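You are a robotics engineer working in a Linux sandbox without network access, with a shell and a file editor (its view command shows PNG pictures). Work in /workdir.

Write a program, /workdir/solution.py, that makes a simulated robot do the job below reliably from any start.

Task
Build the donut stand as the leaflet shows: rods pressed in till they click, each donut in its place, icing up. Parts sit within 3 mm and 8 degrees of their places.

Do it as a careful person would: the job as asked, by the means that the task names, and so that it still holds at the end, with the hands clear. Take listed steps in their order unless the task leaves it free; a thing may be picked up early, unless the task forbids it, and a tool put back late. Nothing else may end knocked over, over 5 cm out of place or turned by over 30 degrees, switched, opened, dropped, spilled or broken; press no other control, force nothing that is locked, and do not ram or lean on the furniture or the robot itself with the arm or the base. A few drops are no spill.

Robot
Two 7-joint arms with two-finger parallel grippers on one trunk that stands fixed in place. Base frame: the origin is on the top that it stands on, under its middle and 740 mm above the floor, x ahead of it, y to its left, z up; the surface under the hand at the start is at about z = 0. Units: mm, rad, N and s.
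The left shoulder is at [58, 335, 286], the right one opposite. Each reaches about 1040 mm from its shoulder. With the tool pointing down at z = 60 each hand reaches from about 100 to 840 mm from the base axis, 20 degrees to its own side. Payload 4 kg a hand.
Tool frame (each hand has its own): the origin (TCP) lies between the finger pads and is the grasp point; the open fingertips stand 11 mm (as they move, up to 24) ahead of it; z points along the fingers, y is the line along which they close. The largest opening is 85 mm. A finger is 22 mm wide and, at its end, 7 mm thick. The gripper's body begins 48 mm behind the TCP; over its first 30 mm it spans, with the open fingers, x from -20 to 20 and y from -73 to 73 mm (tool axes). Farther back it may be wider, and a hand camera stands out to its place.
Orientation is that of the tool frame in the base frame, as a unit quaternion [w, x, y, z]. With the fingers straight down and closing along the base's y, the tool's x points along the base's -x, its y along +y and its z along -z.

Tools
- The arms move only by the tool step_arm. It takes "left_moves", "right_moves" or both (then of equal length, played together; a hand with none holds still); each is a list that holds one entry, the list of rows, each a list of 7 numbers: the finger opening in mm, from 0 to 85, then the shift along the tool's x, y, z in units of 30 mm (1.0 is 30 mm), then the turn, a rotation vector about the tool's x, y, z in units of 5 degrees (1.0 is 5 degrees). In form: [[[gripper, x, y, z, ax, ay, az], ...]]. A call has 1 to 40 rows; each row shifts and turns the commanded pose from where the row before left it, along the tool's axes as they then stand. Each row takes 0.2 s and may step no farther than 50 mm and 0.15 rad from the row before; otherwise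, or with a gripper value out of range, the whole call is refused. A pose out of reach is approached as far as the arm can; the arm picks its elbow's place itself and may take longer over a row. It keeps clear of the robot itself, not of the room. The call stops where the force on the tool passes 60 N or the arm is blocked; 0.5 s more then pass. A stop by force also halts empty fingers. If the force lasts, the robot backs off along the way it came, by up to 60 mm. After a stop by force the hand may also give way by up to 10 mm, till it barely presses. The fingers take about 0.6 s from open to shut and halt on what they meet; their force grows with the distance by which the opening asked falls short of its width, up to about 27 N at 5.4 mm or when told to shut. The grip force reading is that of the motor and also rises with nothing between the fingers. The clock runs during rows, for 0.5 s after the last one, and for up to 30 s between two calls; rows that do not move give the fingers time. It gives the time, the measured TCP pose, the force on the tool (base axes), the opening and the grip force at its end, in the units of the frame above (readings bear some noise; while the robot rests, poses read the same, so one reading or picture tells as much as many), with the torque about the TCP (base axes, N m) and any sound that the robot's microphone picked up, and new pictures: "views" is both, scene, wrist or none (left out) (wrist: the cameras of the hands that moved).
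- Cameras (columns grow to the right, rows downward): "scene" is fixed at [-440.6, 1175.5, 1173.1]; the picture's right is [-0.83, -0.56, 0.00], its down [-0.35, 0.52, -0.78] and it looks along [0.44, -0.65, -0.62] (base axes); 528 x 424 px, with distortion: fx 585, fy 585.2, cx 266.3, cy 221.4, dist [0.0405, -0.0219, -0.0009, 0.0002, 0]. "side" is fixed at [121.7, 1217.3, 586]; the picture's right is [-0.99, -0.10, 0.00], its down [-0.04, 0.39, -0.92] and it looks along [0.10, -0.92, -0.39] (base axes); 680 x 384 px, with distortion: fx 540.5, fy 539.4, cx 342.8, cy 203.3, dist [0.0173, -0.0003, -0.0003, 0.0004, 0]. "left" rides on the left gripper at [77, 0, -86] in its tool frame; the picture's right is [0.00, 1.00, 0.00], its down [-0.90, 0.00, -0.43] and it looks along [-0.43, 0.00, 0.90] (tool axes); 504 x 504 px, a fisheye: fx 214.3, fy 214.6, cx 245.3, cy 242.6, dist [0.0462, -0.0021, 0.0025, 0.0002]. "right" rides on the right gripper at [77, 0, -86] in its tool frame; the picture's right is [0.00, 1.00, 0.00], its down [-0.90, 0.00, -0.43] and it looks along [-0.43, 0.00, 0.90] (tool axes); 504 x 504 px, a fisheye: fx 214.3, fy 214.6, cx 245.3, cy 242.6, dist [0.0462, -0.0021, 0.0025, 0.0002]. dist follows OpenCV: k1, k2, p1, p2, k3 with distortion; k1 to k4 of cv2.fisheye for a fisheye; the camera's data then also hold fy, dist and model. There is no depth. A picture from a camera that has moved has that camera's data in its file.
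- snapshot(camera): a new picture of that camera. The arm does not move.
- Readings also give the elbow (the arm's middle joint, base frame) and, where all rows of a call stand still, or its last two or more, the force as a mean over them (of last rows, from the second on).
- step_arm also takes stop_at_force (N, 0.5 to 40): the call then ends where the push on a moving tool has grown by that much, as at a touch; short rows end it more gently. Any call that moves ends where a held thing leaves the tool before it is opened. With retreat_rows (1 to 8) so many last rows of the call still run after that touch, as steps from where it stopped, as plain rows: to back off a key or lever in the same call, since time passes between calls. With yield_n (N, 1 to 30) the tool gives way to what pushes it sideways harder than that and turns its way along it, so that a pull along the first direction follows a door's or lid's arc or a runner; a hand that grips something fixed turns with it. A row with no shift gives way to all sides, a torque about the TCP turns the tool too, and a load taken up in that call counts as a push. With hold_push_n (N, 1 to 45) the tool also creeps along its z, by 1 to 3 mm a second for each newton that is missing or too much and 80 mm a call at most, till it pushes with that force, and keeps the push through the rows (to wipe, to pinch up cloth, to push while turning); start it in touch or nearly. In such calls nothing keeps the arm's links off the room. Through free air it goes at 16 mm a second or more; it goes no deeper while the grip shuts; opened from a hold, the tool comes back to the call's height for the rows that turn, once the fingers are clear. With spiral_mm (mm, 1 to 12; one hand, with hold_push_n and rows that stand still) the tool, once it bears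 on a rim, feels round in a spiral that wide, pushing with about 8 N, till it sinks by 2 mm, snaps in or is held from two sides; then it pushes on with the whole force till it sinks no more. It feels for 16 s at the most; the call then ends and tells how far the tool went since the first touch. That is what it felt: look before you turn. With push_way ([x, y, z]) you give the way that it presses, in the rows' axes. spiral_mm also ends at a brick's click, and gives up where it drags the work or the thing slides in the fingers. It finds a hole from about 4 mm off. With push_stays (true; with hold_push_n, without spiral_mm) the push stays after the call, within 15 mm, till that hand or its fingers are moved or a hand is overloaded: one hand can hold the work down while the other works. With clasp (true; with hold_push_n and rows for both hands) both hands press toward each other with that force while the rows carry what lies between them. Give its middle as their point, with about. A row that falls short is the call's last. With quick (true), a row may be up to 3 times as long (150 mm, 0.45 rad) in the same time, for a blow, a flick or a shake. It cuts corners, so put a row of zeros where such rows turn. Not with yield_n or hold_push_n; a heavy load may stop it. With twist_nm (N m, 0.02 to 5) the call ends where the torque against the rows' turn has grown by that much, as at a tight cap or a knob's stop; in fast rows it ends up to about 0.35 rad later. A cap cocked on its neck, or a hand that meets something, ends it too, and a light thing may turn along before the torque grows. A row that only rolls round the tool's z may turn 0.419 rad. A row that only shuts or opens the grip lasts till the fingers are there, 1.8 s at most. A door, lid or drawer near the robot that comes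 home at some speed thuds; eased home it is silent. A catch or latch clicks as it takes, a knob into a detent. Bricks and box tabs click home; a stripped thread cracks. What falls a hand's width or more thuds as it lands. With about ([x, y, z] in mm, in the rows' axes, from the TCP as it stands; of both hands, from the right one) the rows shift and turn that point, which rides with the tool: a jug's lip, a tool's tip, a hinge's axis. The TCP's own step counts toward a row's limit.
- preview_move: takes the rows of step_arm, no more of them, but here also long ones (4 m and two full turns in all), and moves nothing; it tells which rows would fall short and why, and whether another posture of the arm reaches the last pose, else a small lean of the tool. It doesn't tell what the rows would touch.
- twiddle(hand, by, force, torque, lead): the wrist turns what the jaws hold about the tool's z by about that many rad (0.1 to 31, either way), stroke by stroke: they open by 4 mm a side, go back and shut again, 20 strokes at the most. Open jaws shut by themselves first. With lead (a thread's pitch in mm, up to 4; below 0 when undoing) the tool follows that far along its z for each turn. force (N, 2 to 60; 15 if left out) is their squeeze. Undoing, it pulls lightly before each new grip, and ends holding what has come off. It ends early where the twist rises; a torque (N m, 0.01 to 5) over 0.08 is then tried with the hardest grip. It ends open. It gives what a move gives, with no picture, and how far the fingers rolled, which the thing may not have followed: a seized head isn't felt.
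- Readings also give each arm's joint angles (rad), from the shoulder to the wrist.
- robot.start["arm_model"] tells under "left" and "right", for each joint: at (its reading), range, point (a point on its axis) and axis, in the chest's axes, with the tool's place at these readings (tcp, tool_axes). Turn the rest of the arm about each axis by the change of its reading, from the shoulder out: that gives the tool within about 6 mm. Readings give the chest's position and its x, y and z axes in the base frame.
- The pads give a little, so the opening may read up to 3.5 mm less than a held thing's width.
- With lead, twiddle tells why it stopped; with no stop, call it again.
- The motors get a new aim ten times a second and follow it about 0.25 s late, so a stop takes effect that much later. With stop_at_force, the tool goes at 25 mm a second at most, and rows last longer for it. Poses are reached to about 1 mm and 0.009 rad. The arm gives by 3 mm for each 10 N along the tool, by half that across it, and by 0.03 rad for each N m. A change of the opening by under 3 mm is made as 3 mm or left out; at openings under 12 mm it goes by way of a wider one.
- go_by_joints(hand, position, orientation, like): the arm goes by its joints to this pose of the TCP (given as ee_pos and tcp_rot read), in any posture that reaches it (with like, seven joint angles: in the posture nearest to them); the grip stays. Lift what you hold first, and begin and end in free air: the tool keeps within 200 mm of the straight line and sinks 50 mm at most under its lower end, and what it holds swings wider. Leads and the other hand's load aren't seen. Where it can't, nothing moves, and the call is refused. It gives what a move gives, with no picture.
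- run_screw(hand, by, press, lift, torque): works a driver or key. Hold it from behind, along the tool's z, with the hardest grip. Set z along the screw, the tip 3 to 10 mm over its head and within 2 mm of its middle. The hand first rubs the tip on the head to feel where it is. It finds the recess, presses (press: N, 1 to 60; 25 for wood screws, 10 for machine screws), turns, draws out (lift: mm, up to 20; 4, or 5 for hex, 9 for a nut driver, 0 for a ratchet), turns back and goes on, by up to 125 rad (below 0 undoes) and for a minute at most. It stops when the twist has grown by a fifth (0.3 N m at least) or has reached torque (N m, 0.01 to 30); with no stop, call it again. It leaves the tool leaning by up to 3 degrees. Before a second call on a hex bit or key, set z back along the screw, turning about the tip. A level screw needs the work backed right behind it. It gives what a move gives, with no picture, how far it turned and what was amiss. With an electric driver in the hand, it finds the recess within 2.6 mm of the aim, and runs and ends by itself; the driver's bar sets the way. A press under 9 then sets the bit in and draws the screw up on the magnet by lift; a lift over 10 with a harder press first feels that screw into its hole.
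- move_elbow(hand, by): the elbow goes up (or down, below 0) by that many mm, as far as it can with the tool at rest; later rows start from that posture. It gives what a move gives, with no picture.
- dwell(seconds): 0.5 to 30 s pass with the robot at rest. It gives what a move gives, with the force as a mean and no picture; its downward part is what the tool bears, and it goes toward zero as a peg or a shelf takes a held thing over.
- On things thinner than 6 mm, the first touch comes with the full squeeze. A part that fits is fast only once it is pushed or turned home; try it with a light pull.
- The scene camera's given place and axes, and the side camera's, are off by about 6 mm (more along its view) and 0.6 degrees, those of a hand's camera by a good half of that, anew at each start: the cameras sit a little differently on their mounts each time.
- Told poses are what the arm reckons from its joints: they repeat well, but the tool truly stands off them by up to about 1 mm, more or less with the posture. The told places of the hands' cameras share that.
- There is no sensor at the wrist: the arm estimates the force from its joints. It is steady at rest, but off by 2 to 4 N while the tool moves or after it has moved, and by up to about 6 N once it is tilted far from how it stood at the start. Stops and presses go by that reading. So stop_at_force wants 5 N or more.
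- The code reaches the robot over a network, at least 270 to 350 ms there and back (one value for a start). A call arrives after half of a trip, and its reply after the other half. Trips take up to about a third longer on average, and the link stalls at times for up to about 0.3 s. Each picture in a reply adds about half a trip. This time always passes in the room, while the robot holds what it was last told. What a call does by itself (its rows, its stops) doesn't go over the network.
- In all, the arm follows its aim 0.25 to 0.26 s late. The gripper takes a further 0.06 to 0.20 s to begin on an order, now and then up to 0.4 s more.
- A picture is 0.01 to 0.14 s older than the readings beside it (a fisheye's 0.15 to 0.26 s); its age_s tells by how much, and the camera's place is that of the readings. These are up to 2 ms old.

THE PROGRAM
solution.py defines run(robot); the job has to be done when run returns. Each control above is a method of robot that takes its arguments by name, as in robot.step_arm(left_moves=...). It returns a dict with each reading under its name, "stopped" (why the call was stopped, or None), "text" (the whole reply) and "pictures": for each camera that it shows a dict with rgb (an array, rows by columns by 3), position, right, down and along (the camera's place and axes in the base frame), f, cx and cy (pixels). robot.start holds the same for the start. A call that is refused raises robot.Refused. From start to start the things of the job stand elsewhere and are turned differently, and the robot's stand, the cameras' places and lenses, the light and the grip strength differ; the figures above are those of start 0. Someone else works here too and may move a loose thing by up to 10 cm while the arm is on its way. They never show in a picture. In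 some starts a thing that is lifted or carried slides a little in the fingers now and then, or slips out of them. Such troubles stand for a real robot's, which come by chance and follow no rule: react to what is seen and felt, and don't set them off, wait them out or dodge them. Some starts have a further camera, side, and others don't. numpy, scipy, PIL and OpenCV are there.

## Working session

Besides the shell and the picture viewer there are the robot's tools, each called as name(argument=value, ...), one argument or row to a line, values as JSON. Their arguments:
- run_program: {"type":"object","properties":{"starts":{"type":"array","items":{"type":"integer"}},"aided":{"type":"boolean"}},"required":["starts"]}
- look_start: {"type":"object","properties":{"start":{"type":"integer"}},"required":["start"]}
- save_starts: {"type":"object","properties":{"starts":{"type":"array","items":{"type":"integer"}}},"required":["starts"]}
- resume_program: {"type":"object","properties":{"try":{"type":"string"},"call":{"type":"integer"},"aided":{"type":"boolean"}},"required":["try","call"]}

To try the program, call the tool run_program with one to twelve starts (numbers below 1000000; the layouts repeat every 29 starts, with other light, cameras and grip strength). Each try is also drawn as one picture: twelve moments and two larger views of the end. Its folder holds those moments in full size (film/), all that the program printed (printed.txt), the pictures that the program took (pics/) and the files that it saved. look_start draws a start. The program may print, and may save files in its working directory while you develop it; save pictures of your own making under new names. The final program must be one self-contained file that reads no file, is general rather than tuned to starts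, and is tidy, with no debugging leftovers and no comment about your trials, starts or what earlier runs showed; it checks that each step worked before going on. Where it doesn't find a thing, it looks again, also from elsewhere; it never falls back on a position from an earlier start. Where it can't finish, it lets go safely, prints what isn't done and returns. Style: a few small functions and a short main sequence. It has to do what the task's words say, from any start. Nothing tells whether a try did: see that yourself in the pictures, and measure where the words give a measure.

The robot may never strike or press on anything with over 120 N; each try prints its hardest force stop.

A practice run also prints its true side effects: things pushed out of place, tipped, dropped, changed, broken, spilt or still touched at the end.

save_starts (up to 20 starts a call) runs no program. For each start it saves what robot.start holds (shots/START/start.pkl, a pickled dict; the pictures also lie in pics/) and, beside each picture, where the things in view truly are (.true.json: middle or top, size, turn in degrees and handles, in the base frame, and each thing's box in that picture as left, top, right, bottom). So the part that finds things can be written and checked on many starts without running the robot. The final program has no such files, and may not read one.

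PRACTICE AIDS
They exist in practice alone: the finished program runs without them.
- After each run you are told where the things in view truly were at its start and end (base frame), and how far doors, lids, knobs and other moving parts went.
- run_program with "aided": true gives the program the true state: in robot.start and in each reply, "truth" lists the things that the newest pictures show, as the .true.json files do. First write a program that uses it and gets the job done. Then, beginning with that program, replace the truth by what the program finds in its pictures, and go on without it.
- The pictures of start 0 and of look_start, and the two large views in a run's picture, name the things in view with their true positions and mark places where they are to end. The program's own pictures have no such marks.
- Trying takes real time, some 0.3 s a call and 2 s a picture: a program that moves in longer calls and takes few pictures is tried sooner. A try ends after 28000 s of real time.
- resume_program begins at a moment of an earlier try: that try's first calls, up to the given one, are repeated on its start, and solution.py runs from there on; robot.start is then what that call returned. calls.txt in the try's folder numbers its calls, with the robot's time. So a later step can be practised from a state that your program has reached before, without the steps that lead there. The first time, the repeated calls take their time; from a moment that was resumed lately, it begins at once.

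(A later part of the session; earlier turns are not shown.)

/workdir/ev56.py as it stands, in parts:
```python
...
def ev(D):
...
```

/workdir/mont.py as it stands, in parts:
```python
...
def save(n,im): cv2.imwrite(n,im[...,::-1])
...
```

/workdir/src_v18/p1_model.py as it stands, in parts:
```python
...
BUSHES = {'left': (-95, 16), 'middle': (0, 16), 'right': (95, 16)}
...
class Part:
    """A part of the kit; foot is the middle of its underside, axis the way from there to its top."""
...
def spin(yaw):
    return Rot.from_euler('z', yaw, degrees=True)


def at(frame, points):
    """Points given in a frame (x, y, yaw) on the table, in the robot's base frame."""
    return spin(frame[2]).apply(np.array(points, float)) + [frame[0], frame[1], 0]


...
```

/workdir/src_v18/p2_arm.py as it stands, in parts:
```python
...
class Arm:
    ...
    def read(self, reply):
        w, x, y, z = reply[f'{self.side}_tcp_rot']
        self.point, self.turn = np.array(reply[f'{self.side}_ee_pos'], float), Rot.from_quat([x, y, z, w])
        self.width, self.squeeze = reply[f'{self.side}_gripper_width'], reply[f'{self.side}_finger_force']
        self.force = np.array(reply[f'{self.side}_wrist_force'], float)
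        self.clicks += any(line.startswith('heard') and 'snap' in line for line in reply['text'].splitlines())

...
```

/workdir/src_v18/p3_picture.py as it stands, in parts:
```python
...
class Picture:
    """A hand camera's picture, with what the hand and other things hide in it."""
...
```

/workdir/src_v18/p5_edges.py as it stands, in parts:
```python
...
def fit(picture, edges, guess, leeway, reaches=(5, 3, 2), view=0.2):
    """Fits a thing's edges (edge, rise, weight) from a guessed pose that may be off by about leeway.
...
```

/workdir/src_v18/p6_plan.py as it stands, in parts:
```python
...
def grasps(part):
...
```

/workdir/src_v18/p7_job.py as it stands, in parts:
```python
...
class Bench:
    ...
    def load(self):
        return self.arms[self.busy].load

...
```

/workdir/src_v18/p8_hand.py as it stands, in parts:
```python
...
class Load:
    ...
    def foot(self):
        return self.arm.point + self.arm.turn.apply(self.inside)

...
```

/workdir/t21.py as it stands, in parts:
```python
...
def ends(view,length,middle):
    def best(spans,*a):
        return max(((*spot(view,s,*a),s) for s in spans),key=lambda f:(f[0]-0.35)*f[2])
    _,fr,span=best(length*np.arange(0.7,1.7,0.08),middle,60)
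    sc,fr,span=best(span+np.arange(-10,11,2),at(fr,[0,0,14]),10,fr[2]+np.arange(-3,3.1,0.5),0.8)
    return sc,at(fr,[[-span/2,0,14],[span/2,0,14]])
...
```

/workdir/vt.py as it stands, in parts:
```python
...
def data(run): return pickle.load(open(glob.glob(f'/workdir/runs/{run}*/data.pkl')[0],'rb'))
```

```bash
cd /workdir && awk -F'[# ]' '$2>=197 && $2<=215' runs/064_start166/log.txt | cut -c1-190; echo; awk -F'[# ]' '$2>=155 && $2<=172' runs/048_start108/log.txt | cut -c1-170; cat > t195.py <<'E'
from t_lift import *
import glob,json,types
from PIL import Image
np.set_printoptions(precision=1,suppress=True)
for f in sorted(glob.glob('runs/069_start195/pics/*_[lr]*.json'),key=lambda f:int(f.split('/')[-1].split('_')[0]))[2:60]:
    s=json.load(open(f)); s['rgb']=np.array(Image.open(f[:-4]+'png').convert('RGB')); s['position']=np.array(s['position'])
    A=np.array([s['right'],s['down'],s['along']]); T=N.Rot.from_matrix(A.T@np.array([[0,1,0],[-.9,0,-.43],[-.43,0,.9]]))
    arm=types.SimpleNamespace(point=s['position']-T.apply([77,0,-86]),turn=T,width=40,mounting=np.zeros(6)); p=N.Picture(s,arm)
    r=[N.fit(p,[(N.BRASS_EDGE,N.BLUE,1)],g,[4,4,1,3])[1] for g in ([290,42,271,0],[273,41,278,0])]
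    print(f.split('/')[-1],arm.point,np.round(r,2).tolist())
E
python3 t195.py
```

```text
#197 t505  . step l 304.2 137.7 329.8 F 0.2 0.2 -1.9 w 8.10 43.00 0.4 0.0 -0.2 1.8 0.0 1.4 -2.2 e707 
#198 t505  . preview every row is in reach
#199 t506  . step l 303.4 138.2 259.1 F -0.4 0.5 -1.4 w 8.10 42.80 0.4 0.1 -0.2 2.0 0.0 1.1 -2.3 e706 
#200 t508  . step l 304.9 138.2 188.8 F -0.3 0.8 -1.3 w 8.10 43.20 0.5 0.2 -0.2 2.1 0.1 0.9 -2.3 e700 
#201 t508 picture 34
#201 t508 base [-0.44 0.68 -0.04] 0.92
#202 t509  . step l 305.1 138.0 189.1 F -0.3 0.9 -1.4 w 8.10 43.30 0.5 0.2 -0.2 2.1 0.0 0.9 -2.3 e700 
#203 t510  . step l 319.4 139.2 161.6 F 1.1 -0.4 -2.2 w 8.10 43.30 0.5 0.3 -0.2 2.1 0.1 0.8 -2.3 e694 
#204 t516  . step l 318.9 139.0 134.8 F -1.4 1.6 -0.4 w 8.10 42.90 0.5 0.3 -0.2 2.2 0.1 0.7 -2.3 e687 stopped in row 26 (left hand): the force on the tool changed by as much as was asked
#204 t516 touch [0.02 -0.09 0.76] [-1.40 1.60 -0.40]
#205 t518  . step l 318.9 139.3 138.9 F -1.2 1.4 -1.4 w 8.10 42.90 0.5 0.3 -0.2 2.2 0.1 0.7 -2.3 e689 
#206 t518 picture 35
#206 t518 foot [1.00 0.01 0.00] 1.00
#207 t519  . step l 303.8 139.7 139.2 F 1.2 0.8 -1.1 w 8.10 42.60 0.5 0.3 -0.2 2.2 0.1 0.7 -2.3 e691 
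#208 t522  . step l 303.9 139.9 129.0 F -0.2 1.3 0.1 w 8.10 42.50 0.5 0.3 -0.2 2.2 0.1 0.6 -2.3 e688 
#209 t525  . step l 303.8 139.3 118.7 F -1.2 0.5 -3.1 w 8.10 43.10 0.5 0.3 -0.2 2.2 0.1 0.6 -2.3 e685 heard: snap | stopped in row 12 (left hand): the force on the tool changed by as much as
#209 t525 tried [0.00 0.00 0.00] [0.55 -0.08 -16.10] 19.00 [-1.20 0.50 -3.10]
#209 t525 pressed [303.80 139.30 118.70] [-1.20 0.50 -3.10]
#210 t526  . step l 303.8 139.2 118.7 F -1.9 0.4 -3.6 w 8.10 43.00 0.5 0.3 -0.2 2.2 0.1 0.6 -2.3 e685 
#211 t528  . step l 303.9 139.3 119.7 F -1.2 0.3 -1.2 w 38.30 0.10 0.5 0.3 -0.2 2.2 0.1 0.6 -2.3 e686 
#212 t529  . step l 303.9 139.3 134.9 F -0.1 0.2 -2.1 w 38.30 0.00 0.5 0.3 -0.2 2.2 0.1 0.7 -2.3 e690 
#213 t531  . step l 303.7 139.2 260.3 F -1.0 -0.4 -1.9 w 38.30 0.00 0.5 0.1 -0.2 2.0 0.0 1.1 -2.3 e706 
#214 t531 picture 36
#214 t531 base [-16.72 4.10 -7.32] 0.95
#215 t533  . step l 303.8 139.4 259.8 F -1.2 -0.2 -1.9 w 38.30 0.10 0.5 0.1 -0.2 2.0 0.0 1.1 -2.3 e706 

#155 t356  . preview every row is in reach
#156 t358  . step r 307.1 -51.4 231.8 F 0.0 -0.5 0.8 w 8.00 21.00 1.7 0.3 1.1 1.9 -0.3 1.1 1.8 e680 
#157 t359  . step r 308.1 -51.5 136.1 F 0.3 -0.6 0.5 w 8.00 20.90 1.5 0.5 1.0 2.0 -0.6 0.9 2.0 e650 
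#158 t359 picture 24
#158 t359 base [0.36 0.17 0.05] 0.96
#159 t361  . step r 308.1 -51.3 136.4 F 0.1 -0.6 0.7 w 8.00 20.70 1.5 0.5 1.0 2.0 -0.6 0.9 2.0 e650 
#160 t362  . step r 319.0 -41.6 109.4 F -0.1 -0.7 0.6 w 8.00 20.70 1.4 0.6 0.9 2.0 -0.6 0.8 2.1 e634 
#161 t369  . step r 318.5 -40.9 80.6 F 0.1 -0.8 -1.3 w 7.60 21.30 1.4 0.6 0.8 2.0 -0.7 0.8 2.1 e620 stopped in row 28 (right hand): the force on the tool changed by as mu
#161 t369 touch [-0.69 0.46 -0.90] [0.10 -0.80 -1.30]
#162 t370  . step r 319.1 -42.0 85.4 F 0.1 0.7 -1.6 w 7.60 20.10 1.4 0.6 0.8 2.0 -0.7 0.8 2.1 e623 
#163 t370 picture 25
#163 t370 foot [-0.11 0.30 0.00] 1.00
#164 t372  . step r 308.0 -51.5 84.8 F 1.3 0.4 0.3 w 7.60 20.60 1.4 0.6 0.8 2.1 -0.7 0.7 2.1 e629 
#165 t374  . step r 307.6 -51.4 80.2 F 1.1 0.4 0.7 w 7.60 20.70 1.4 0.6 0.8 2.1 -0.7 0.7 2.1 e627 stopped in row 7 (right hand): the force on the tool changed by as much 
#165 t374 tried [0.00 0.00 0.00] [-0.12 0.02 -0.40] 19.00 [1.10 0.40 0.70]
#166 t375  . step r 307.9 -51.1 84.5 F -0.6 -0.1 1.3 w 7.60 20.40 1.4 0.6 0.8 2.1 -0.7 0.7 2.1 e629 
#167 t376  . step r 307.8 -51.2 84.3 F -0.6 0.1 1.5 w 7.60 20.60 1.4 0.6 0.8 2.1 -0.7 0.7 2.1 e629 
#168 t378  . step r 308.0 -52.0 80.2 F 0.0 -0.5 1.0 w 7.60 20.70 1.4 0.6 0.8 2.1 -0.7 0.7 2.1 e628 stopped in row 7 (right hand): the force on the tool changed by as much
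#168 t378 tried [0.00 0.00 0.00] [0.59 -0.08 -0.40] 19.00 [0.00 -0.50 1.00]
#169 t379  . step r 307.5 -52.1 84.0 F 1.2 0.1 0.4 w 7.60 20.70 1.4 0.6 0.8 2.1 -0.7 0.7 2.1 e630 
#170 t380  . step r 307.4 -50.5 84.0 F 0.9 -1.0 0.2 w 7.60 20.60 1.4 0.6 0.8 2.1 -0.7 0.7 2.1 e629 
#171 t383  . step r 307.1 -50.9 80.2 F 0.3 0.0 0.6 w 7.60 21.20 1.4 0.6 0.8 2.1 -0.7 0.7 2.1 e628 stopped in row 8 (right hand): the force on the tool changed by as much 
#171 t383 tried [-1.30 0.00 0.00] [-0.83 -0.03 -0.40] 19.00 [0.30 0.00 0.60]
#172 t384  . step r 306.8 -50.7 84.5 F 0.5 -0.1 -1.3 w 7.60 21.00 1.4 0.6 0.8 2.1 -0.7 0.7 2.1 e630 
007_right.json [ 330.5 -620.8  330. ] [1.0, 1.0]
010_right.json [ 330.9 -200.5  329.8] [0.81, 0.22]
015_left.json [329.1 219.5 330.1] [0.69, 0.22]
020_left.json [341.   39.2 249.9] [0.99, 0.28]
022_left.json [339.9  39.2 134.1] [1.0, 0.22]
029_left.json [264.5  82.8 134.3] [1.0, 0.14]
035_left.json [264.7  -4.1 134.6] [1.0, 0.22]
041_left.json [375.1  88.3  94.2] [1.0, 0.22]
047_left.json [204.8 -10.1  94.2] [1.0, 0.22]
055_right.json [339.8  41.4 249.5] [0.98, 0.23]
057_right.json [339.6  41.6 133.6] [1.0, 0.25]
063_right.json [264.6  84.8 133.7] [1.0, 0.11]
069_right.json [264.2  -2.6 134. ] [1.0, 0.12]
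075_right.json [282.8 121.2  93.6] [1.0, 0.23]
081_right.json [290.2 -57.7  93.5] [1.0, 0.11]
089_right.json [ 369.8 -291.5  157.3] [1.0, 0.34]
105_right.json [303.7 136.2 161.1] [0.51, 0.1]
111_right.json [318.8 136.1 111.4] [0.61, 0.11]
123_right.json [304.  136.6 231.5] [0.85, 0.17]
132_right.json [ 342.  -357.1  183.1] [0.0, 0.0]
147_right.json [306.7  43.1 188.1] [0.78, 0.24]
153_right.json [321.3  43.8 136.6] [0.8, 0.4]
164_right.json [306.3  41.9 283.8] [0.9, 0.14]
173_right.json [ 386.9 -225.4  130.6] [0.9, 0.9]
188_right.json [308.3 -52.3 136.9] [0.98, 0.22]
193_right.json [310.9 -38.1  85.2] [0.96, 0.22]
203_right.json [303.8 -51.4 231.4] [0.21, 0.96]
212_right.json [ 285.  -338.1  113.9] [0.0, 0.0]
217_right.json [ 284.4 -338.6   44.4] [0.0, 0.0]
228_right.json [270.9 136.2 193.5] [0.24, 0.6]
247_right.json [269.  137.6 199.6] [0.33, 0.65]
248_right.json [269.  137.5 199.5] [0.32, 0.64]
257_right.json [ 308.  -268.7  114. ] [0.42, 1.0]
262_right.json [ 306.9 -268.6   43.8] [0.0, 0.0]
272_right.json [285.   44.9 218.4] [0.25, 0.26]
282_right.json [285.6  43.9 199.5] [0.22, 0.71]
283_right.json [285.6  43.9 199.5] [0.24, 0.71]
292_right.json [ 331.9 -202.8  114. ] [0.1, 0.66]
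297_right.json [ 333.5 -202.2   43.6] [0.15, 0.81]
307_right.json [306.9 -53.8 167. ] [0.11, 0.64]
317_right.json [307.3 -54.4 199.6] [0.11, 0.59]
318_right.json [307.3 -54.4 199.4] [0.08, 0.62]
326_right.json [290.1 262.7 100.1] [0.84, 1.0]
332_right.json [288.8 263.   29.9] [0.0, 0.0]
350_right.json [279.6 133.6 193.7] [0.22, 0.72]
352_right.json [279.6 133.6 193.7] [0.25, 0.67]
361_right.json [280.  133.2 201.1] [0.2, 0.49]
362_right.json [280.  133.2 200.8] [0.27, 0.51]
370_right.json [213.2 264.8 100.9] [0.0, 0.0]
376_right.json [211.2 265.9  29.8] [0.0, 0.0]
389_right.json [294.7  40.1 220.1] [0.22, 0.56]
391_right.json [294.6  40.  220. ] [0.26, 0.51]
400_right.json [294.7  39.7 200.4] [0.14, 0.65]
401_right.json [294.6  39.7 200.2] [0.16, 0.63]
409_right.json [366.2 255.3 100.1] [0.0, 0.0]
414_right.json [365.  257.7  30.6] [0.0, 0.0]
428_right.json [306.  -55.  169.4] [0.13, 0.59]
430_right.json [306.1 -54.9 169.4] [0.16, 0.56]
```

```bash
cd /workdir && cat > ev69.py <<'E'
from ev56 import ev
ev({
186:"b 173 93 12 -86;d 197 0 30 0;s 188 94 126 0;v 189 92 100 0;c 182 189 100 0;H 182 189 153 -86;d 190 95 29 0;c 198 1 74 0;s 189 95 74 0;v 183 190 74 0;s 181 190 48 0;T 189 95 178 -86;d 182 190 30 0;v 196 1 48 0;c 189 95 48 0;R 196 0 126 -86",
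187:"b 278 -55 12 -33;d 206 10 30 0;s 287 -42 126 0;v 288 -42 100 0;c 205 8 100 0;H 206 9 153 -33;d 287 -42 29 0;c 367 -92 74 0;s 287 -41 74 0;v 206 9 74 0;s 207 10 48 0;T 286 -42 178 -33;d 367 -94 30 0;v 367 -91 48 0;c 288 -40 48 0;R 366 -94 126 -32",
188:"b 238 34 12 83;d 211 -57 30 0;s 223 36 126 0;v 222 37 100 0;c 210 -58 100 0;H 211 -58 153 83;d 235 130 30 0;c 234 132 74 0;s 222 37 74 0;v 210 -59 74 0;s 211 -58 48 0;T 223 36 178 83;d 223 37 29 0;v 235 130 48 0;c 223 37 48 0;R 235 131 126 83",
189:"b 354 -359 12 -88;d 366 -263 30 0;s 365 -264 48 0;v 372 -454 48 0;c 370 -359 48 0;H 366 -263 153 -88;d 373 -453 30 0;c 367 -263 100 0;s 370 -358 126 0;v 370 -357 100 0;s 370 -360 74 0;T 370 -358 178 -88;d 370 -358 29 0;v 366 -262 74 0;c 373 -454 74 0;R 373 -453 126 -88",
190:"b 247 30 12 165;d 335 -10 30 0;s 243 13 126 0;v 243 12 100 0;c 336 -12 100 0;H 335 -10 153 165;d 243 15 29 0;c 151 39 74 0;s 243 14 74 0;v 333 -9 74 0;s 335 -10 48 0;T 243 15 178 165;d 151 40 30 0;v 152 38 48 0;c 243 15 48 0;R 151 39 126 165",
191:"b 277 8 12 33;d 268 22 29 0;s 268 22 126 0;v 267 22 100 0;c 191 -29 100 0;H 189 -31 153 33;d 347 73 30 0;c 347 74 74 0;s 267 23 74 0;v 189 -30 74 0;s 189 -31 48 0;T 268 21 178 34;d 189 -30 30 0;v 349 73 48 0;c 268 21 48 0;R 348 74 126 33",
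192:"b 201 26 12 -86;d 211 121 30 0;s 217 27 126 0;v 217 28 100 0;c 210 121 100 0;H 210 122 153 -86;d 218 26 29 0;c 217 27 48 0;s 210 121 48 0;v 224 -69 48 0;s 218 26 74 0;T 217 27 178 -86;d 225 -68 30 0;v 209 122 74 0;c 225 -69 74 0;R 224 -68 126 -86",
193:"b 221 -9 12 53;d 151 -75 30 0;s 207 2 126 0;v 209 2 100 0;c 152 -74 100 0;H 151 -75 153 53;d 208 1 29 0;c 208 2 48 0;s 151 -74 48 0;v 150 -73 74 0;s 208 2 74 0;T 209 1 178 53;d 265 77 30 0;v 267 77 48 0;c 266 76 74 0;R 266 77 126 52",
194:"b 324 -117 12 -81;d 325 -20 30 0;s 340 -114 126 0;v 339 -114 100 0;c 324 -18 100 0;H 324 -20 153 -81;d 340 -114 29 0;c 356 -208 74 0;s 341 -114 74 0;v 325 -20 74 0;s 324 -20 48 0;T 339 -114 178 -81;d 355 -208 30 0;v 355 -208 48 0;c 339 -112 48 0;R 355 -208 126 -81",
195:"b 273 41 12 -82;d 301 -52 30 0;s 288 43 126 0;v 288 43 100 0;c 277 136 100 0;H 276 137 153 -83;d 289 43 29 0;c 302 -52 74 0;s 287 43 74 0;v 276 138 74 0;s 276 138 48 0;T 288 43 178 -83;d 276 137 30 0;v 301 -52 48 0;c 288 43 48 0;R 301 -51 126 -83"})
E
python3 ev69.py; cat > ends.py <<'E'
import glob,sys
from PIL import Image,ImageDraw
R=sorted(glob.glob(f'/workdir/runs/{sys.argv[1]}_*'))
im=Image.new('RGB',(400*4,340*3))
for i,r in enumerate(R):
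    f=sorted(glob.glob(r+'/pics/*_[lr]*.png'),key=lambda f:int(f.split('/')[-1].split('_')[0]))[-1]
    c=Image.open(f).convert('RGB').crop((125,130,375,343)).resize((400,340),Image.BICUBIC); ImageDraw.Draw(c).text((4,4),r[-3:],fill=(255,255,0))
    im.paste(c,(400*(i%4),340*(i//4)))
im.save('/workdir/v/ends.png')
E
python3 ends.py 069; grep -h PLAY runs/*/log.txt | head -20
```

```text
186 True worst [(2.5, 'v', 100.0), (2.3, 'c', 74.0), (1.3, 's', 48.0)] finial yaw [0.0, 0.0, 0.0]
187 True worst [(2.7, 'v', 48.0), (2.7, 'c', 48.0), (2.0, 'c', 100.0)] finial yaw [0.0, 0.0, 1.0]
188 True worst [(1.6, 'c', 74.0), (1.3, 'v', 74.0), (1.0, 'v', 100.0)] finial yaw [0.0, 0.0, 0.0]
189 True worst [(1.9, 's', 74.0), (1.6, 'v', 48.0), (1.5, 's', 48.0)] finial yaw [0.0, 0.0, 0.0]
190 True worst [(2.7, 'v', 100.0), (2.5, 'c', 100.0), (1.9, 'v', 74.0)] finial yaw [0.0, 0.0, 0.0]
191 True worst [(2.8, 'c', 100.0), (2.1, 's', 74.0), (1.5, 'v', 48.0)] finial yaw [0.0, 1.0, 0.0]
192 True worst [(1.6, 'c', 74.0), (1.4, 's', 74.0), (1.4, 'd', 29.0)] finial yaw [0.0, 0.0, 0.0]
193 True worst [(2.2, 'v', 74.0), (1.8, 's', 126.0), (1.3, 'v', 48.0)] finial yaw [0.0, 0.0, -1.0]
194 True worst [(2.4, 'c', 100.0), (2.2, 'c', 48.0), (1.5, 's', 74.0)] finial yaw [0.0, 0.0, 0.0]
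195 True worst [(1.6, 'c', 100.0), (1.5, 's', 74.0), (1.2, 'c', 74.0)] finial yaw [-1.0, -1.0, -1.0]
(array([12, 28, 24, 14,  6,  6,  0]), array([0. , 0.5, 1. , 1.5, 2. , 2.5, 3. , 3.5]))
#511 t970 PLAY 11.64 4.37 [308.80 -51.40 61.00] [[309.0, -55.0]]
#514 t975 PLAY -10.64 1.61 [308.80 -51.40 61.00] [[307.0, -49.0]]
#517 t980 PLAY 11.71 3.47 [308.80 -51.40 61.00] [[308.0, -55.0]]
#520 t984 PLAY -11.21 2.19 [308.80 -51.40 61.00] [[307.0, -49.0]]
#527 t959 PLAY 12.31 3.65 [339.18 17.32 61.00] [[338.0, 20.0]]
#530 t964 PLAY -10.99 1.28 [339.18 17.32 61.00] [[341.0, 16.0]]
#533 t968 PLAY 12.34 2.43 [339.18 17.32 61.00] [[339.0, 21.0]]
#536 t973 PLAY -10.99 2.97 [339.18 17.32 61.00] [[341.0, 16.0]]
#577 t1069 PLAY 10.72 1.34 [284.77 147.54 61.00] [[283.0, 151.0]]
#580 t1074 PLAY -10.15 4.03 [284.77 147.54 61.00] [[286.0, 146.0]]
#583 t1079 PLAY 10.92 0.73 [284.77 147.54 61.00] [[283.0, 151.0]]
#586 t1084 PLAY -9.90 4.90 [284.77 147.54 61.00] [[286.0, 146.0]]
#520 t1040 PLAY 10.57 2.27 [311.56 124.17 61.00] [[311.0, 121.0]]
#523 t1045 PLAY -10.99 3.77 [311.56 124.17 61.00] [[313.0, 126.0]]
#526 t1049 PLAY 11.52 4.92 [311.56 124.17 61.00] [[311.0, 121.0]]
#529 t1054 PLAY -10.82 1.75 [311.56 124.17 61.00] [[314.0, 126.0]]
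#513 t996 PLAY 11.92 3.83 [159.93 87.79 61.00] [[159.0, 85.0]]
#516 t1000 PLAY -10.18 1.49 [159.93 87.79 61.00] [[161.0, 90.0]]
#519 t1005 PLAY 11.84 2.93 [159.93 87.79 61.00] [[159.0, 85.0]]
#522 t1010 PLAY -10.66 1.92 [159.93 87.79 61.00] [[161.0, 90.0]]
```

View /workdir/v/ends.png

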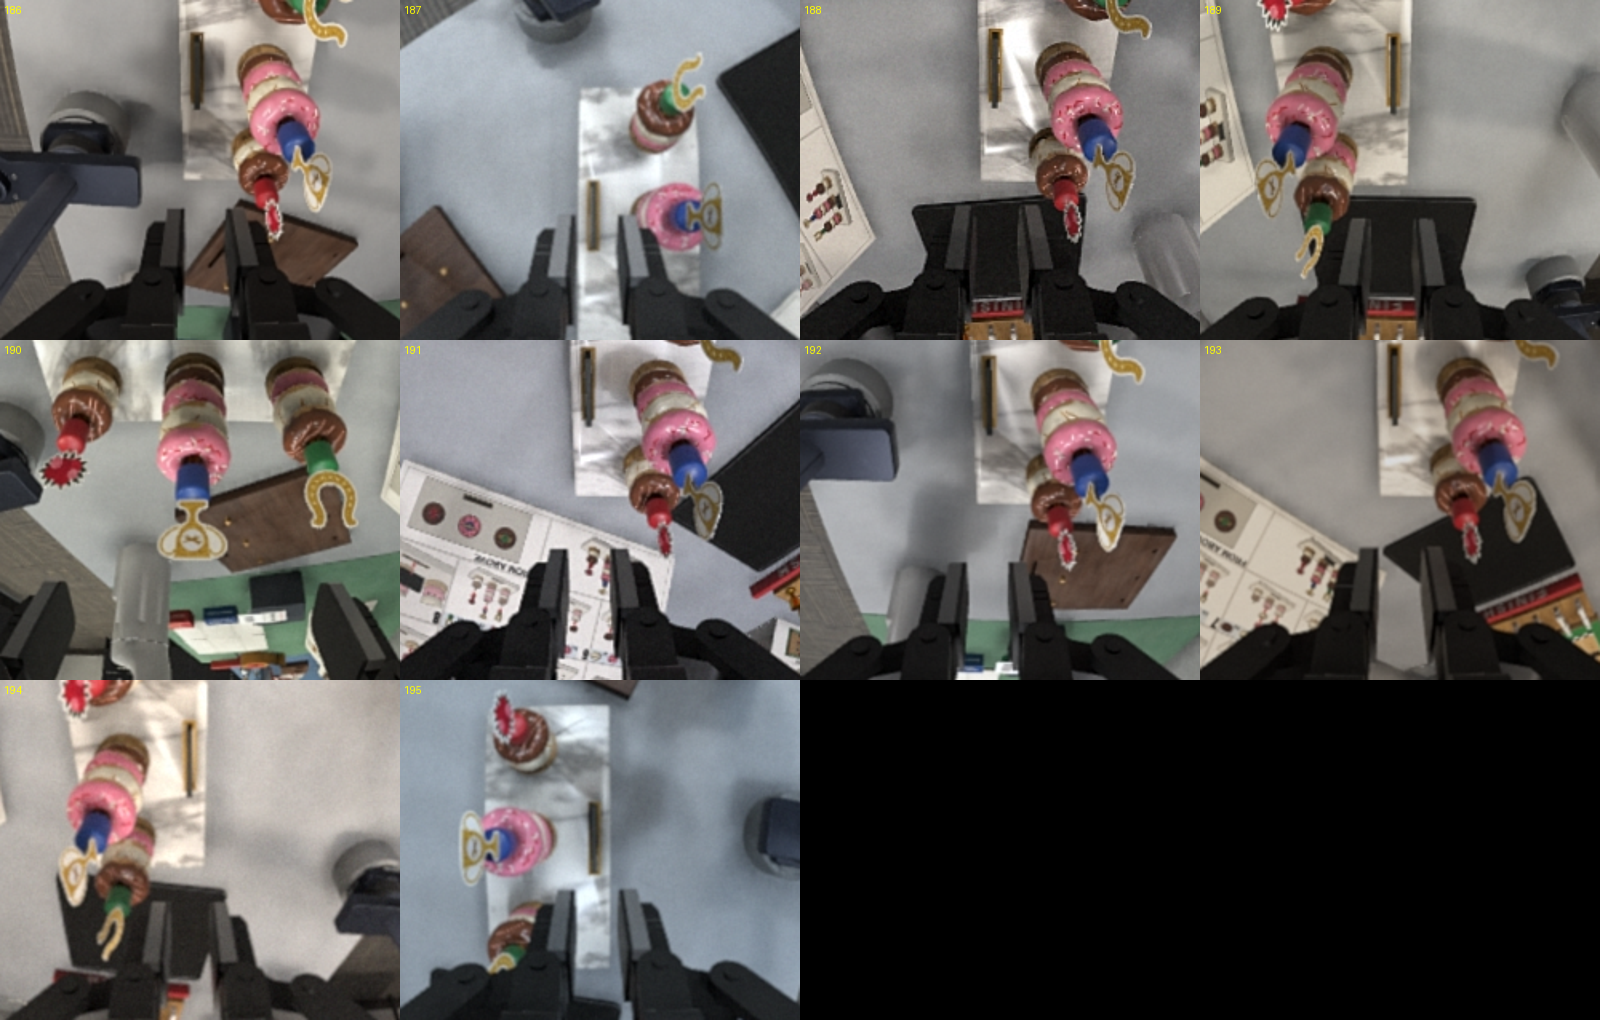

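```bash
cd /workdir && cat > t_off.py <<'E'
from t_lift import *
import glob,re
from scipy.optimize import least_squares
R=[]
for f in sorted(glob.glob('runs/06[78]*/data.pkl')):
    D=pickle.load(open(f,'rb')); L=open(f[:-8]+'log.txt').read().split('\n')
    b=[t for d in D for t in d['truth'] or [] if 'base' in t['name']][-1]; x0=np.array([*b['centre'][:2],b['yaw']])
    F={(t['name'],*t['centre']) for d in D[-6:] for t in d['truth'] or [] if ('finial' in t['name'] and t['centre'][2]>120 and t['tilt']<3) or 'disc' in t['name']}
    bush=lambda x:N.at(x,[[*q,0] for q in N.BUSHES.values()])[:,:2]
    near=lambda p,x:(lambda B:B[np.linalg.norm(B-p,axis=1).argmin()])(bush(x))
    x=least_squares(lambda x:np.concatenate([x-x0]+[(near(p[1:3],x)-p[1:3])*(.8 if 'fin' in p[0] else .3) for p in F]),x0).x
    for i,l in enumerate(L):
        if ' take ' in l: tk=l.split()
        if ' set ' in l: h=float(l.split()[3])
        if ' sighted ' in l: si=float(l.split()[3])
        if ' tried ' in l and tk[3] in('vanilla','chocolate','strawberry'):
            nxt=[q for q in L[i+1:i+14] if 'picture' in q or 'tried' in q]
            if not nxt or 'tried' in nxt[0]: continue
            d=D[int(nxt[0].split()[-1])]; n,foot,_=d['built'][-1]
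            T=[t for t in d['truth'] if n in t['name'] and np.linalg.norm(t['centre']-foot-13*N.UP)<9]
            if not T: continue
            rel=[q for q in L[i+1:i+9] if ' w 6' in q][0].split(); tcp=np.array(rel[5:8],float)
            g=[g for g in N.grasps(N.Part(n,foot)) if g.pitch==int(tk[5])][0]; held=tcp-N.spin(h).apply(g.offset)
            rod=np.array([*near(foot[:2],x),0]); H=N.spin(-h).apply
            R.append((f[5:17],tk[4][0],int(tk[5]),held[2]-foot[2],si,*H(T[0]['centre']-rod)[:2],*H(foot-rod)[:2],*H(held-foot)[:2],*H(T[0]['centre']-held)[:2]))
pickle.dump(R,open('off.pkl','wb'))
np.set_printoptions(precision=2,suppress=True,linewidth=150)
A=np.array([r[2:] for r in R]); print(len(A),'cols: total xy | goal error xy | held-goal xy | donut-held xy')
for p in (-36,-28,-15,0):
    for e in (0,1):
        m=(A[:,0]==p)&((A[:,1]>6)==e)
        if m.sum(): print(p,e,m.sum(),A[m,3:].mean(0),A[m,3:].std(0))
print(np.corrcoef(A[:,2],A[:,9])[0,1],np.polyfit(A[:,2],A[:,9],1))
for r in sorted(R,key=lambda r:-np.hypot(r[5],r[6]))[:12]: print(r[:3],np.array(r[3:]))
E
python3 t_off.py; python3 -c "
from PIL import Image;import glob
f=sorted(glob.glob('/workdir/runs/069_start190/pics/*_[lr]*.png'),key=lambda f:int(f.split('/')[-1].split('_')[0]))[-1]; Image.open(f).save('/workdir/v/pv.png')"
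```

```text
124 cols: total xy | goal error xy | held-goal xy | donut-held xy
-36 0 104 [-0.2  -0.05 -0.2  -0.01 -3.56 -0.37  3.56  0.33] [0.99 0.93 0.81 0.64 3.15 5.15 3.05 4.97]
-36 1 1 [-0.14 -2.76  1.88  0.15 -6.81  5.96  4.8  -8.87] [0. 0. 0. 0. 0. 0. 0. 0.]
-28 0 18 [-0.03 -0.3  -0.43  0.11 -2.65 -1.06  3.05  0.64] [0.9  0.87 0.96 0.65 2.9  3.52 2.61 3.18]
0 1 1 [ 1.09  0.9   0.11  0.34 -0.11 -0.34  1.1   0.9 ] [0. 0. 0. 0. 0. 0. 0. 0.]
-0.11905606278399515 [-0.35  3.09]
('068_start182', 'l', -36) [ 1.36 -1.16 -2.15  2.03 -1.6   0.5  -5.02 -7.05  4.47  8.58]
('068_start170', 'l', -36) [50.86 -0.59 -0.14 -2.76  1.88  0.15 -6.81  5.96  4.8  -8.87]
('067_start180', 'l', -36) [ 1.96 -1.5  -2.63  0.45 -1.93 -0.   -8.5  -5.75  7.8   6.2 ]
('068_start184', 'l', -36) [ 3.36 -1.8  -2.37  0.07 -0.74 -0.22 -3.64 -5.35  2.02  5.64]
('067_start183', 'r', -36) [  3.96   0.79   1.1   -2.03   0.16  -1.31 -10.29  -1.89  11.24   1.16]
('068_start170', 'l', -36) [ 0.66 -1.34  1.95  1.19  1.45 -0.05 -5.85  6.89  6.35 -5.64]
('068_start172', 'l', -36) [ 1.66 -0.57 -1.57 -1.65 -1.9  -2.07 -0.35 -1.23  0.69  1.65]
('068_start172', 'l', -36) [ 1.06  0.74 -1.57 -1.65 -1.74 -2.14 -0.23 -1.62  0.4   2.11]
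('067_start182', 'l', -28) [ 2.07 -0.95  0.11 -2.19  0.58  0.2  -3.78 -5.07  3.31  2.69]
('067_start180', 'l', -36) [ 2.16 -1.44 -2.11 -0.22 -1.19  0.17 -8.48 -6.06  7.56  5.67]
('068_start182', 'l', -36) [ 1.76 -0.2  -1.89  0.96 -1.78  1.21 -5.04 -5.16  4.93  4.92]
('067_start178', 'r', -36) [ 2.56 -1.17 -0.01  2.11  0.27  1.35  1.15  2.73 -1.43 -1.97]
```

View /workdir/v/pv.png

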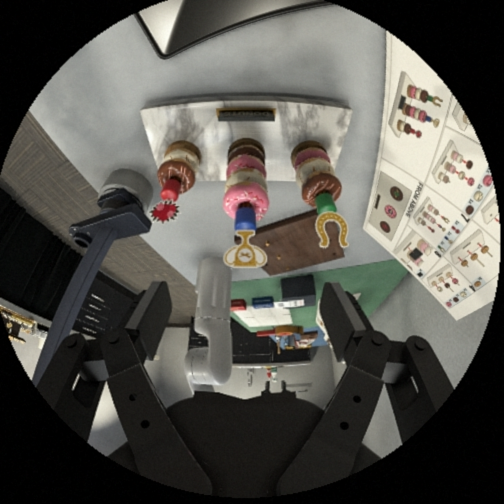

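```bash
cd /workdir && sed -i "s/n,foot,_=d\['built'\]\[-1\]/n,foot,yw=d['built'][-1]; h=N.heading_of(N.Rot.from_quat(d['turn']))/" t_off.py && python3 t_off.py && python3 - <<'E'
import pickle,numpy as np
R=pickle.load(open('/workdir/off.pkl','rb')); A=np.array([r[2:] for r in R]); np.set_printoptions(precision=2,suppress=True)
for k in (0,1):
    X=np.c_[A[:,[5+k,7+k,2]],np.ones(len(A))]; c=np.linalg.lstsq(X,A[:,3+k],rcond=None)[0]; print(c,A[:,3+k].std(),(A[:,3+k]-X@c).std())
E
```

```text
124 cols: total xy | goal error xy | held-goal xy | donut-held xy
-36 0 104 [ 0.2  -0.37 -0.03 -0.29  1.05 -0.02 -0.82 -0.06] [0.81 1.03 0.61 0.8  0.78 0.42 0.91 0.47]
-36 1 1 [-2.66  0.76 -0.27 -1.86  1.04  0.29 -3.43  2.33] [0. 0. 0. 0. 0. 0. 0. 0.]
-28 0 18 [ 0.24 -0.55 -0.44 -0.41  0.77 -0.02 -0.09 -0.13] [0.89 0.71 0.75 0.77 0.86 0.47 1.15 0.44]
0 1 1 [ 1.33  0.5   0.21  0.29 -0.21 -0.28  1.33  0.5 ] [0. 0. 0. 0. 0. 0. 0. 0.]
0.37988591761936125 [ 0.38 -0.29]
('068_start182', 'l', -36) [ 1.36 -1.16 -2.05 -2.13 -0.52 -1.6   1.91  0.06 -3.44 -0.59]
('068_start170', 'l', -36) [50.86 -0.59 -2.66  0.76 -0.27 -1.86  1.04  0.29 -3.43  2.33]
('067_start180', 'l', -36) [ 1.96 -1.5   0.74 -2.57  0.84 -1.74  1.5  -0.51 -1.6  -0.32]
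('068_start184', 'l', -36) [ 3.36 -1.8  -1.01 -2.15 -0.09 -0.77  0.37 -0.76 -1.28 -0.62]
('067_start183', 'r', -36) [ 3.96  0.79 -0.28  2.29  0.33  1.27  0.34 -0.13 -0.95  1.15]
('068_start170', 'l', -36) [ 0.66 -1.34  0.72 -2.17 -0.38 -1.4   1.72 -0.88 -0.63  0.11]
('068_start172', 'l', -36) [ 1.66 -0.57 -0.93 -2.07 -1.11 -2.59 -0.22  0.44  0.39  0.08]
('068_start172', 'l', -36) [ 1.06  0.74 -0.91 -2.08 -0.91 -2.6   0.02  0.14 -0.03  0.37]
('067_start182', 'l', -28) [ 2.07 -0.95  2.19  0.08 -0.19  0.59  1.08  0.15  1.3  -0.65]
('067_start180', 'l', -36) [ 2.16 -1.44  1.12 -1.8   0.37 -1.15  1.77 -0.36 -1.01 -0.29]
('068_start182', 'l', -36) [ 1.76 -0.2  -0.98 -1.88 -1.22 -1.77  0.02  0.06  0.23 -0.17]
('067_start178', 'r', -36) [ 2.56 -1.17  0.67  2.    0.69  1.19  1.69  0.54 -1.71  0.26]
[0.51 0.31 0.13 0.07] 0.8646091178590558 0.772317031992059
[ 0.9   0.97 -0.04 -0.12] 0.9899250818503643 0.5063604773461469
```

```bash
cd /workdir && cmp solution.py solution_069.py && echo same && python3 -m py_compile solution.py && python3 lint.py; wc -l solution.py; grep -nE "open\(|truth|imwrite|\.save\(|pickle|np\.load|import " solution.py | head -30; ls -dt */ | head -8
```

```text
same
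BIG resting_place 25
unused top []
undefined set()
1883 lines
1882 solution.py
2:import collections
3:import contextlib
4:import functools
5:import itertools
6:from dataclasses import dataclass
8:import cv2
9:import numpy as np
10:from scipy.optimize import least_squares
11:from scipy.spatial.transform import Rotation as Rot
__pycache__/
v/
runs/
src_v18/
src_v17/
src_v16/
src_v15/
src/
```

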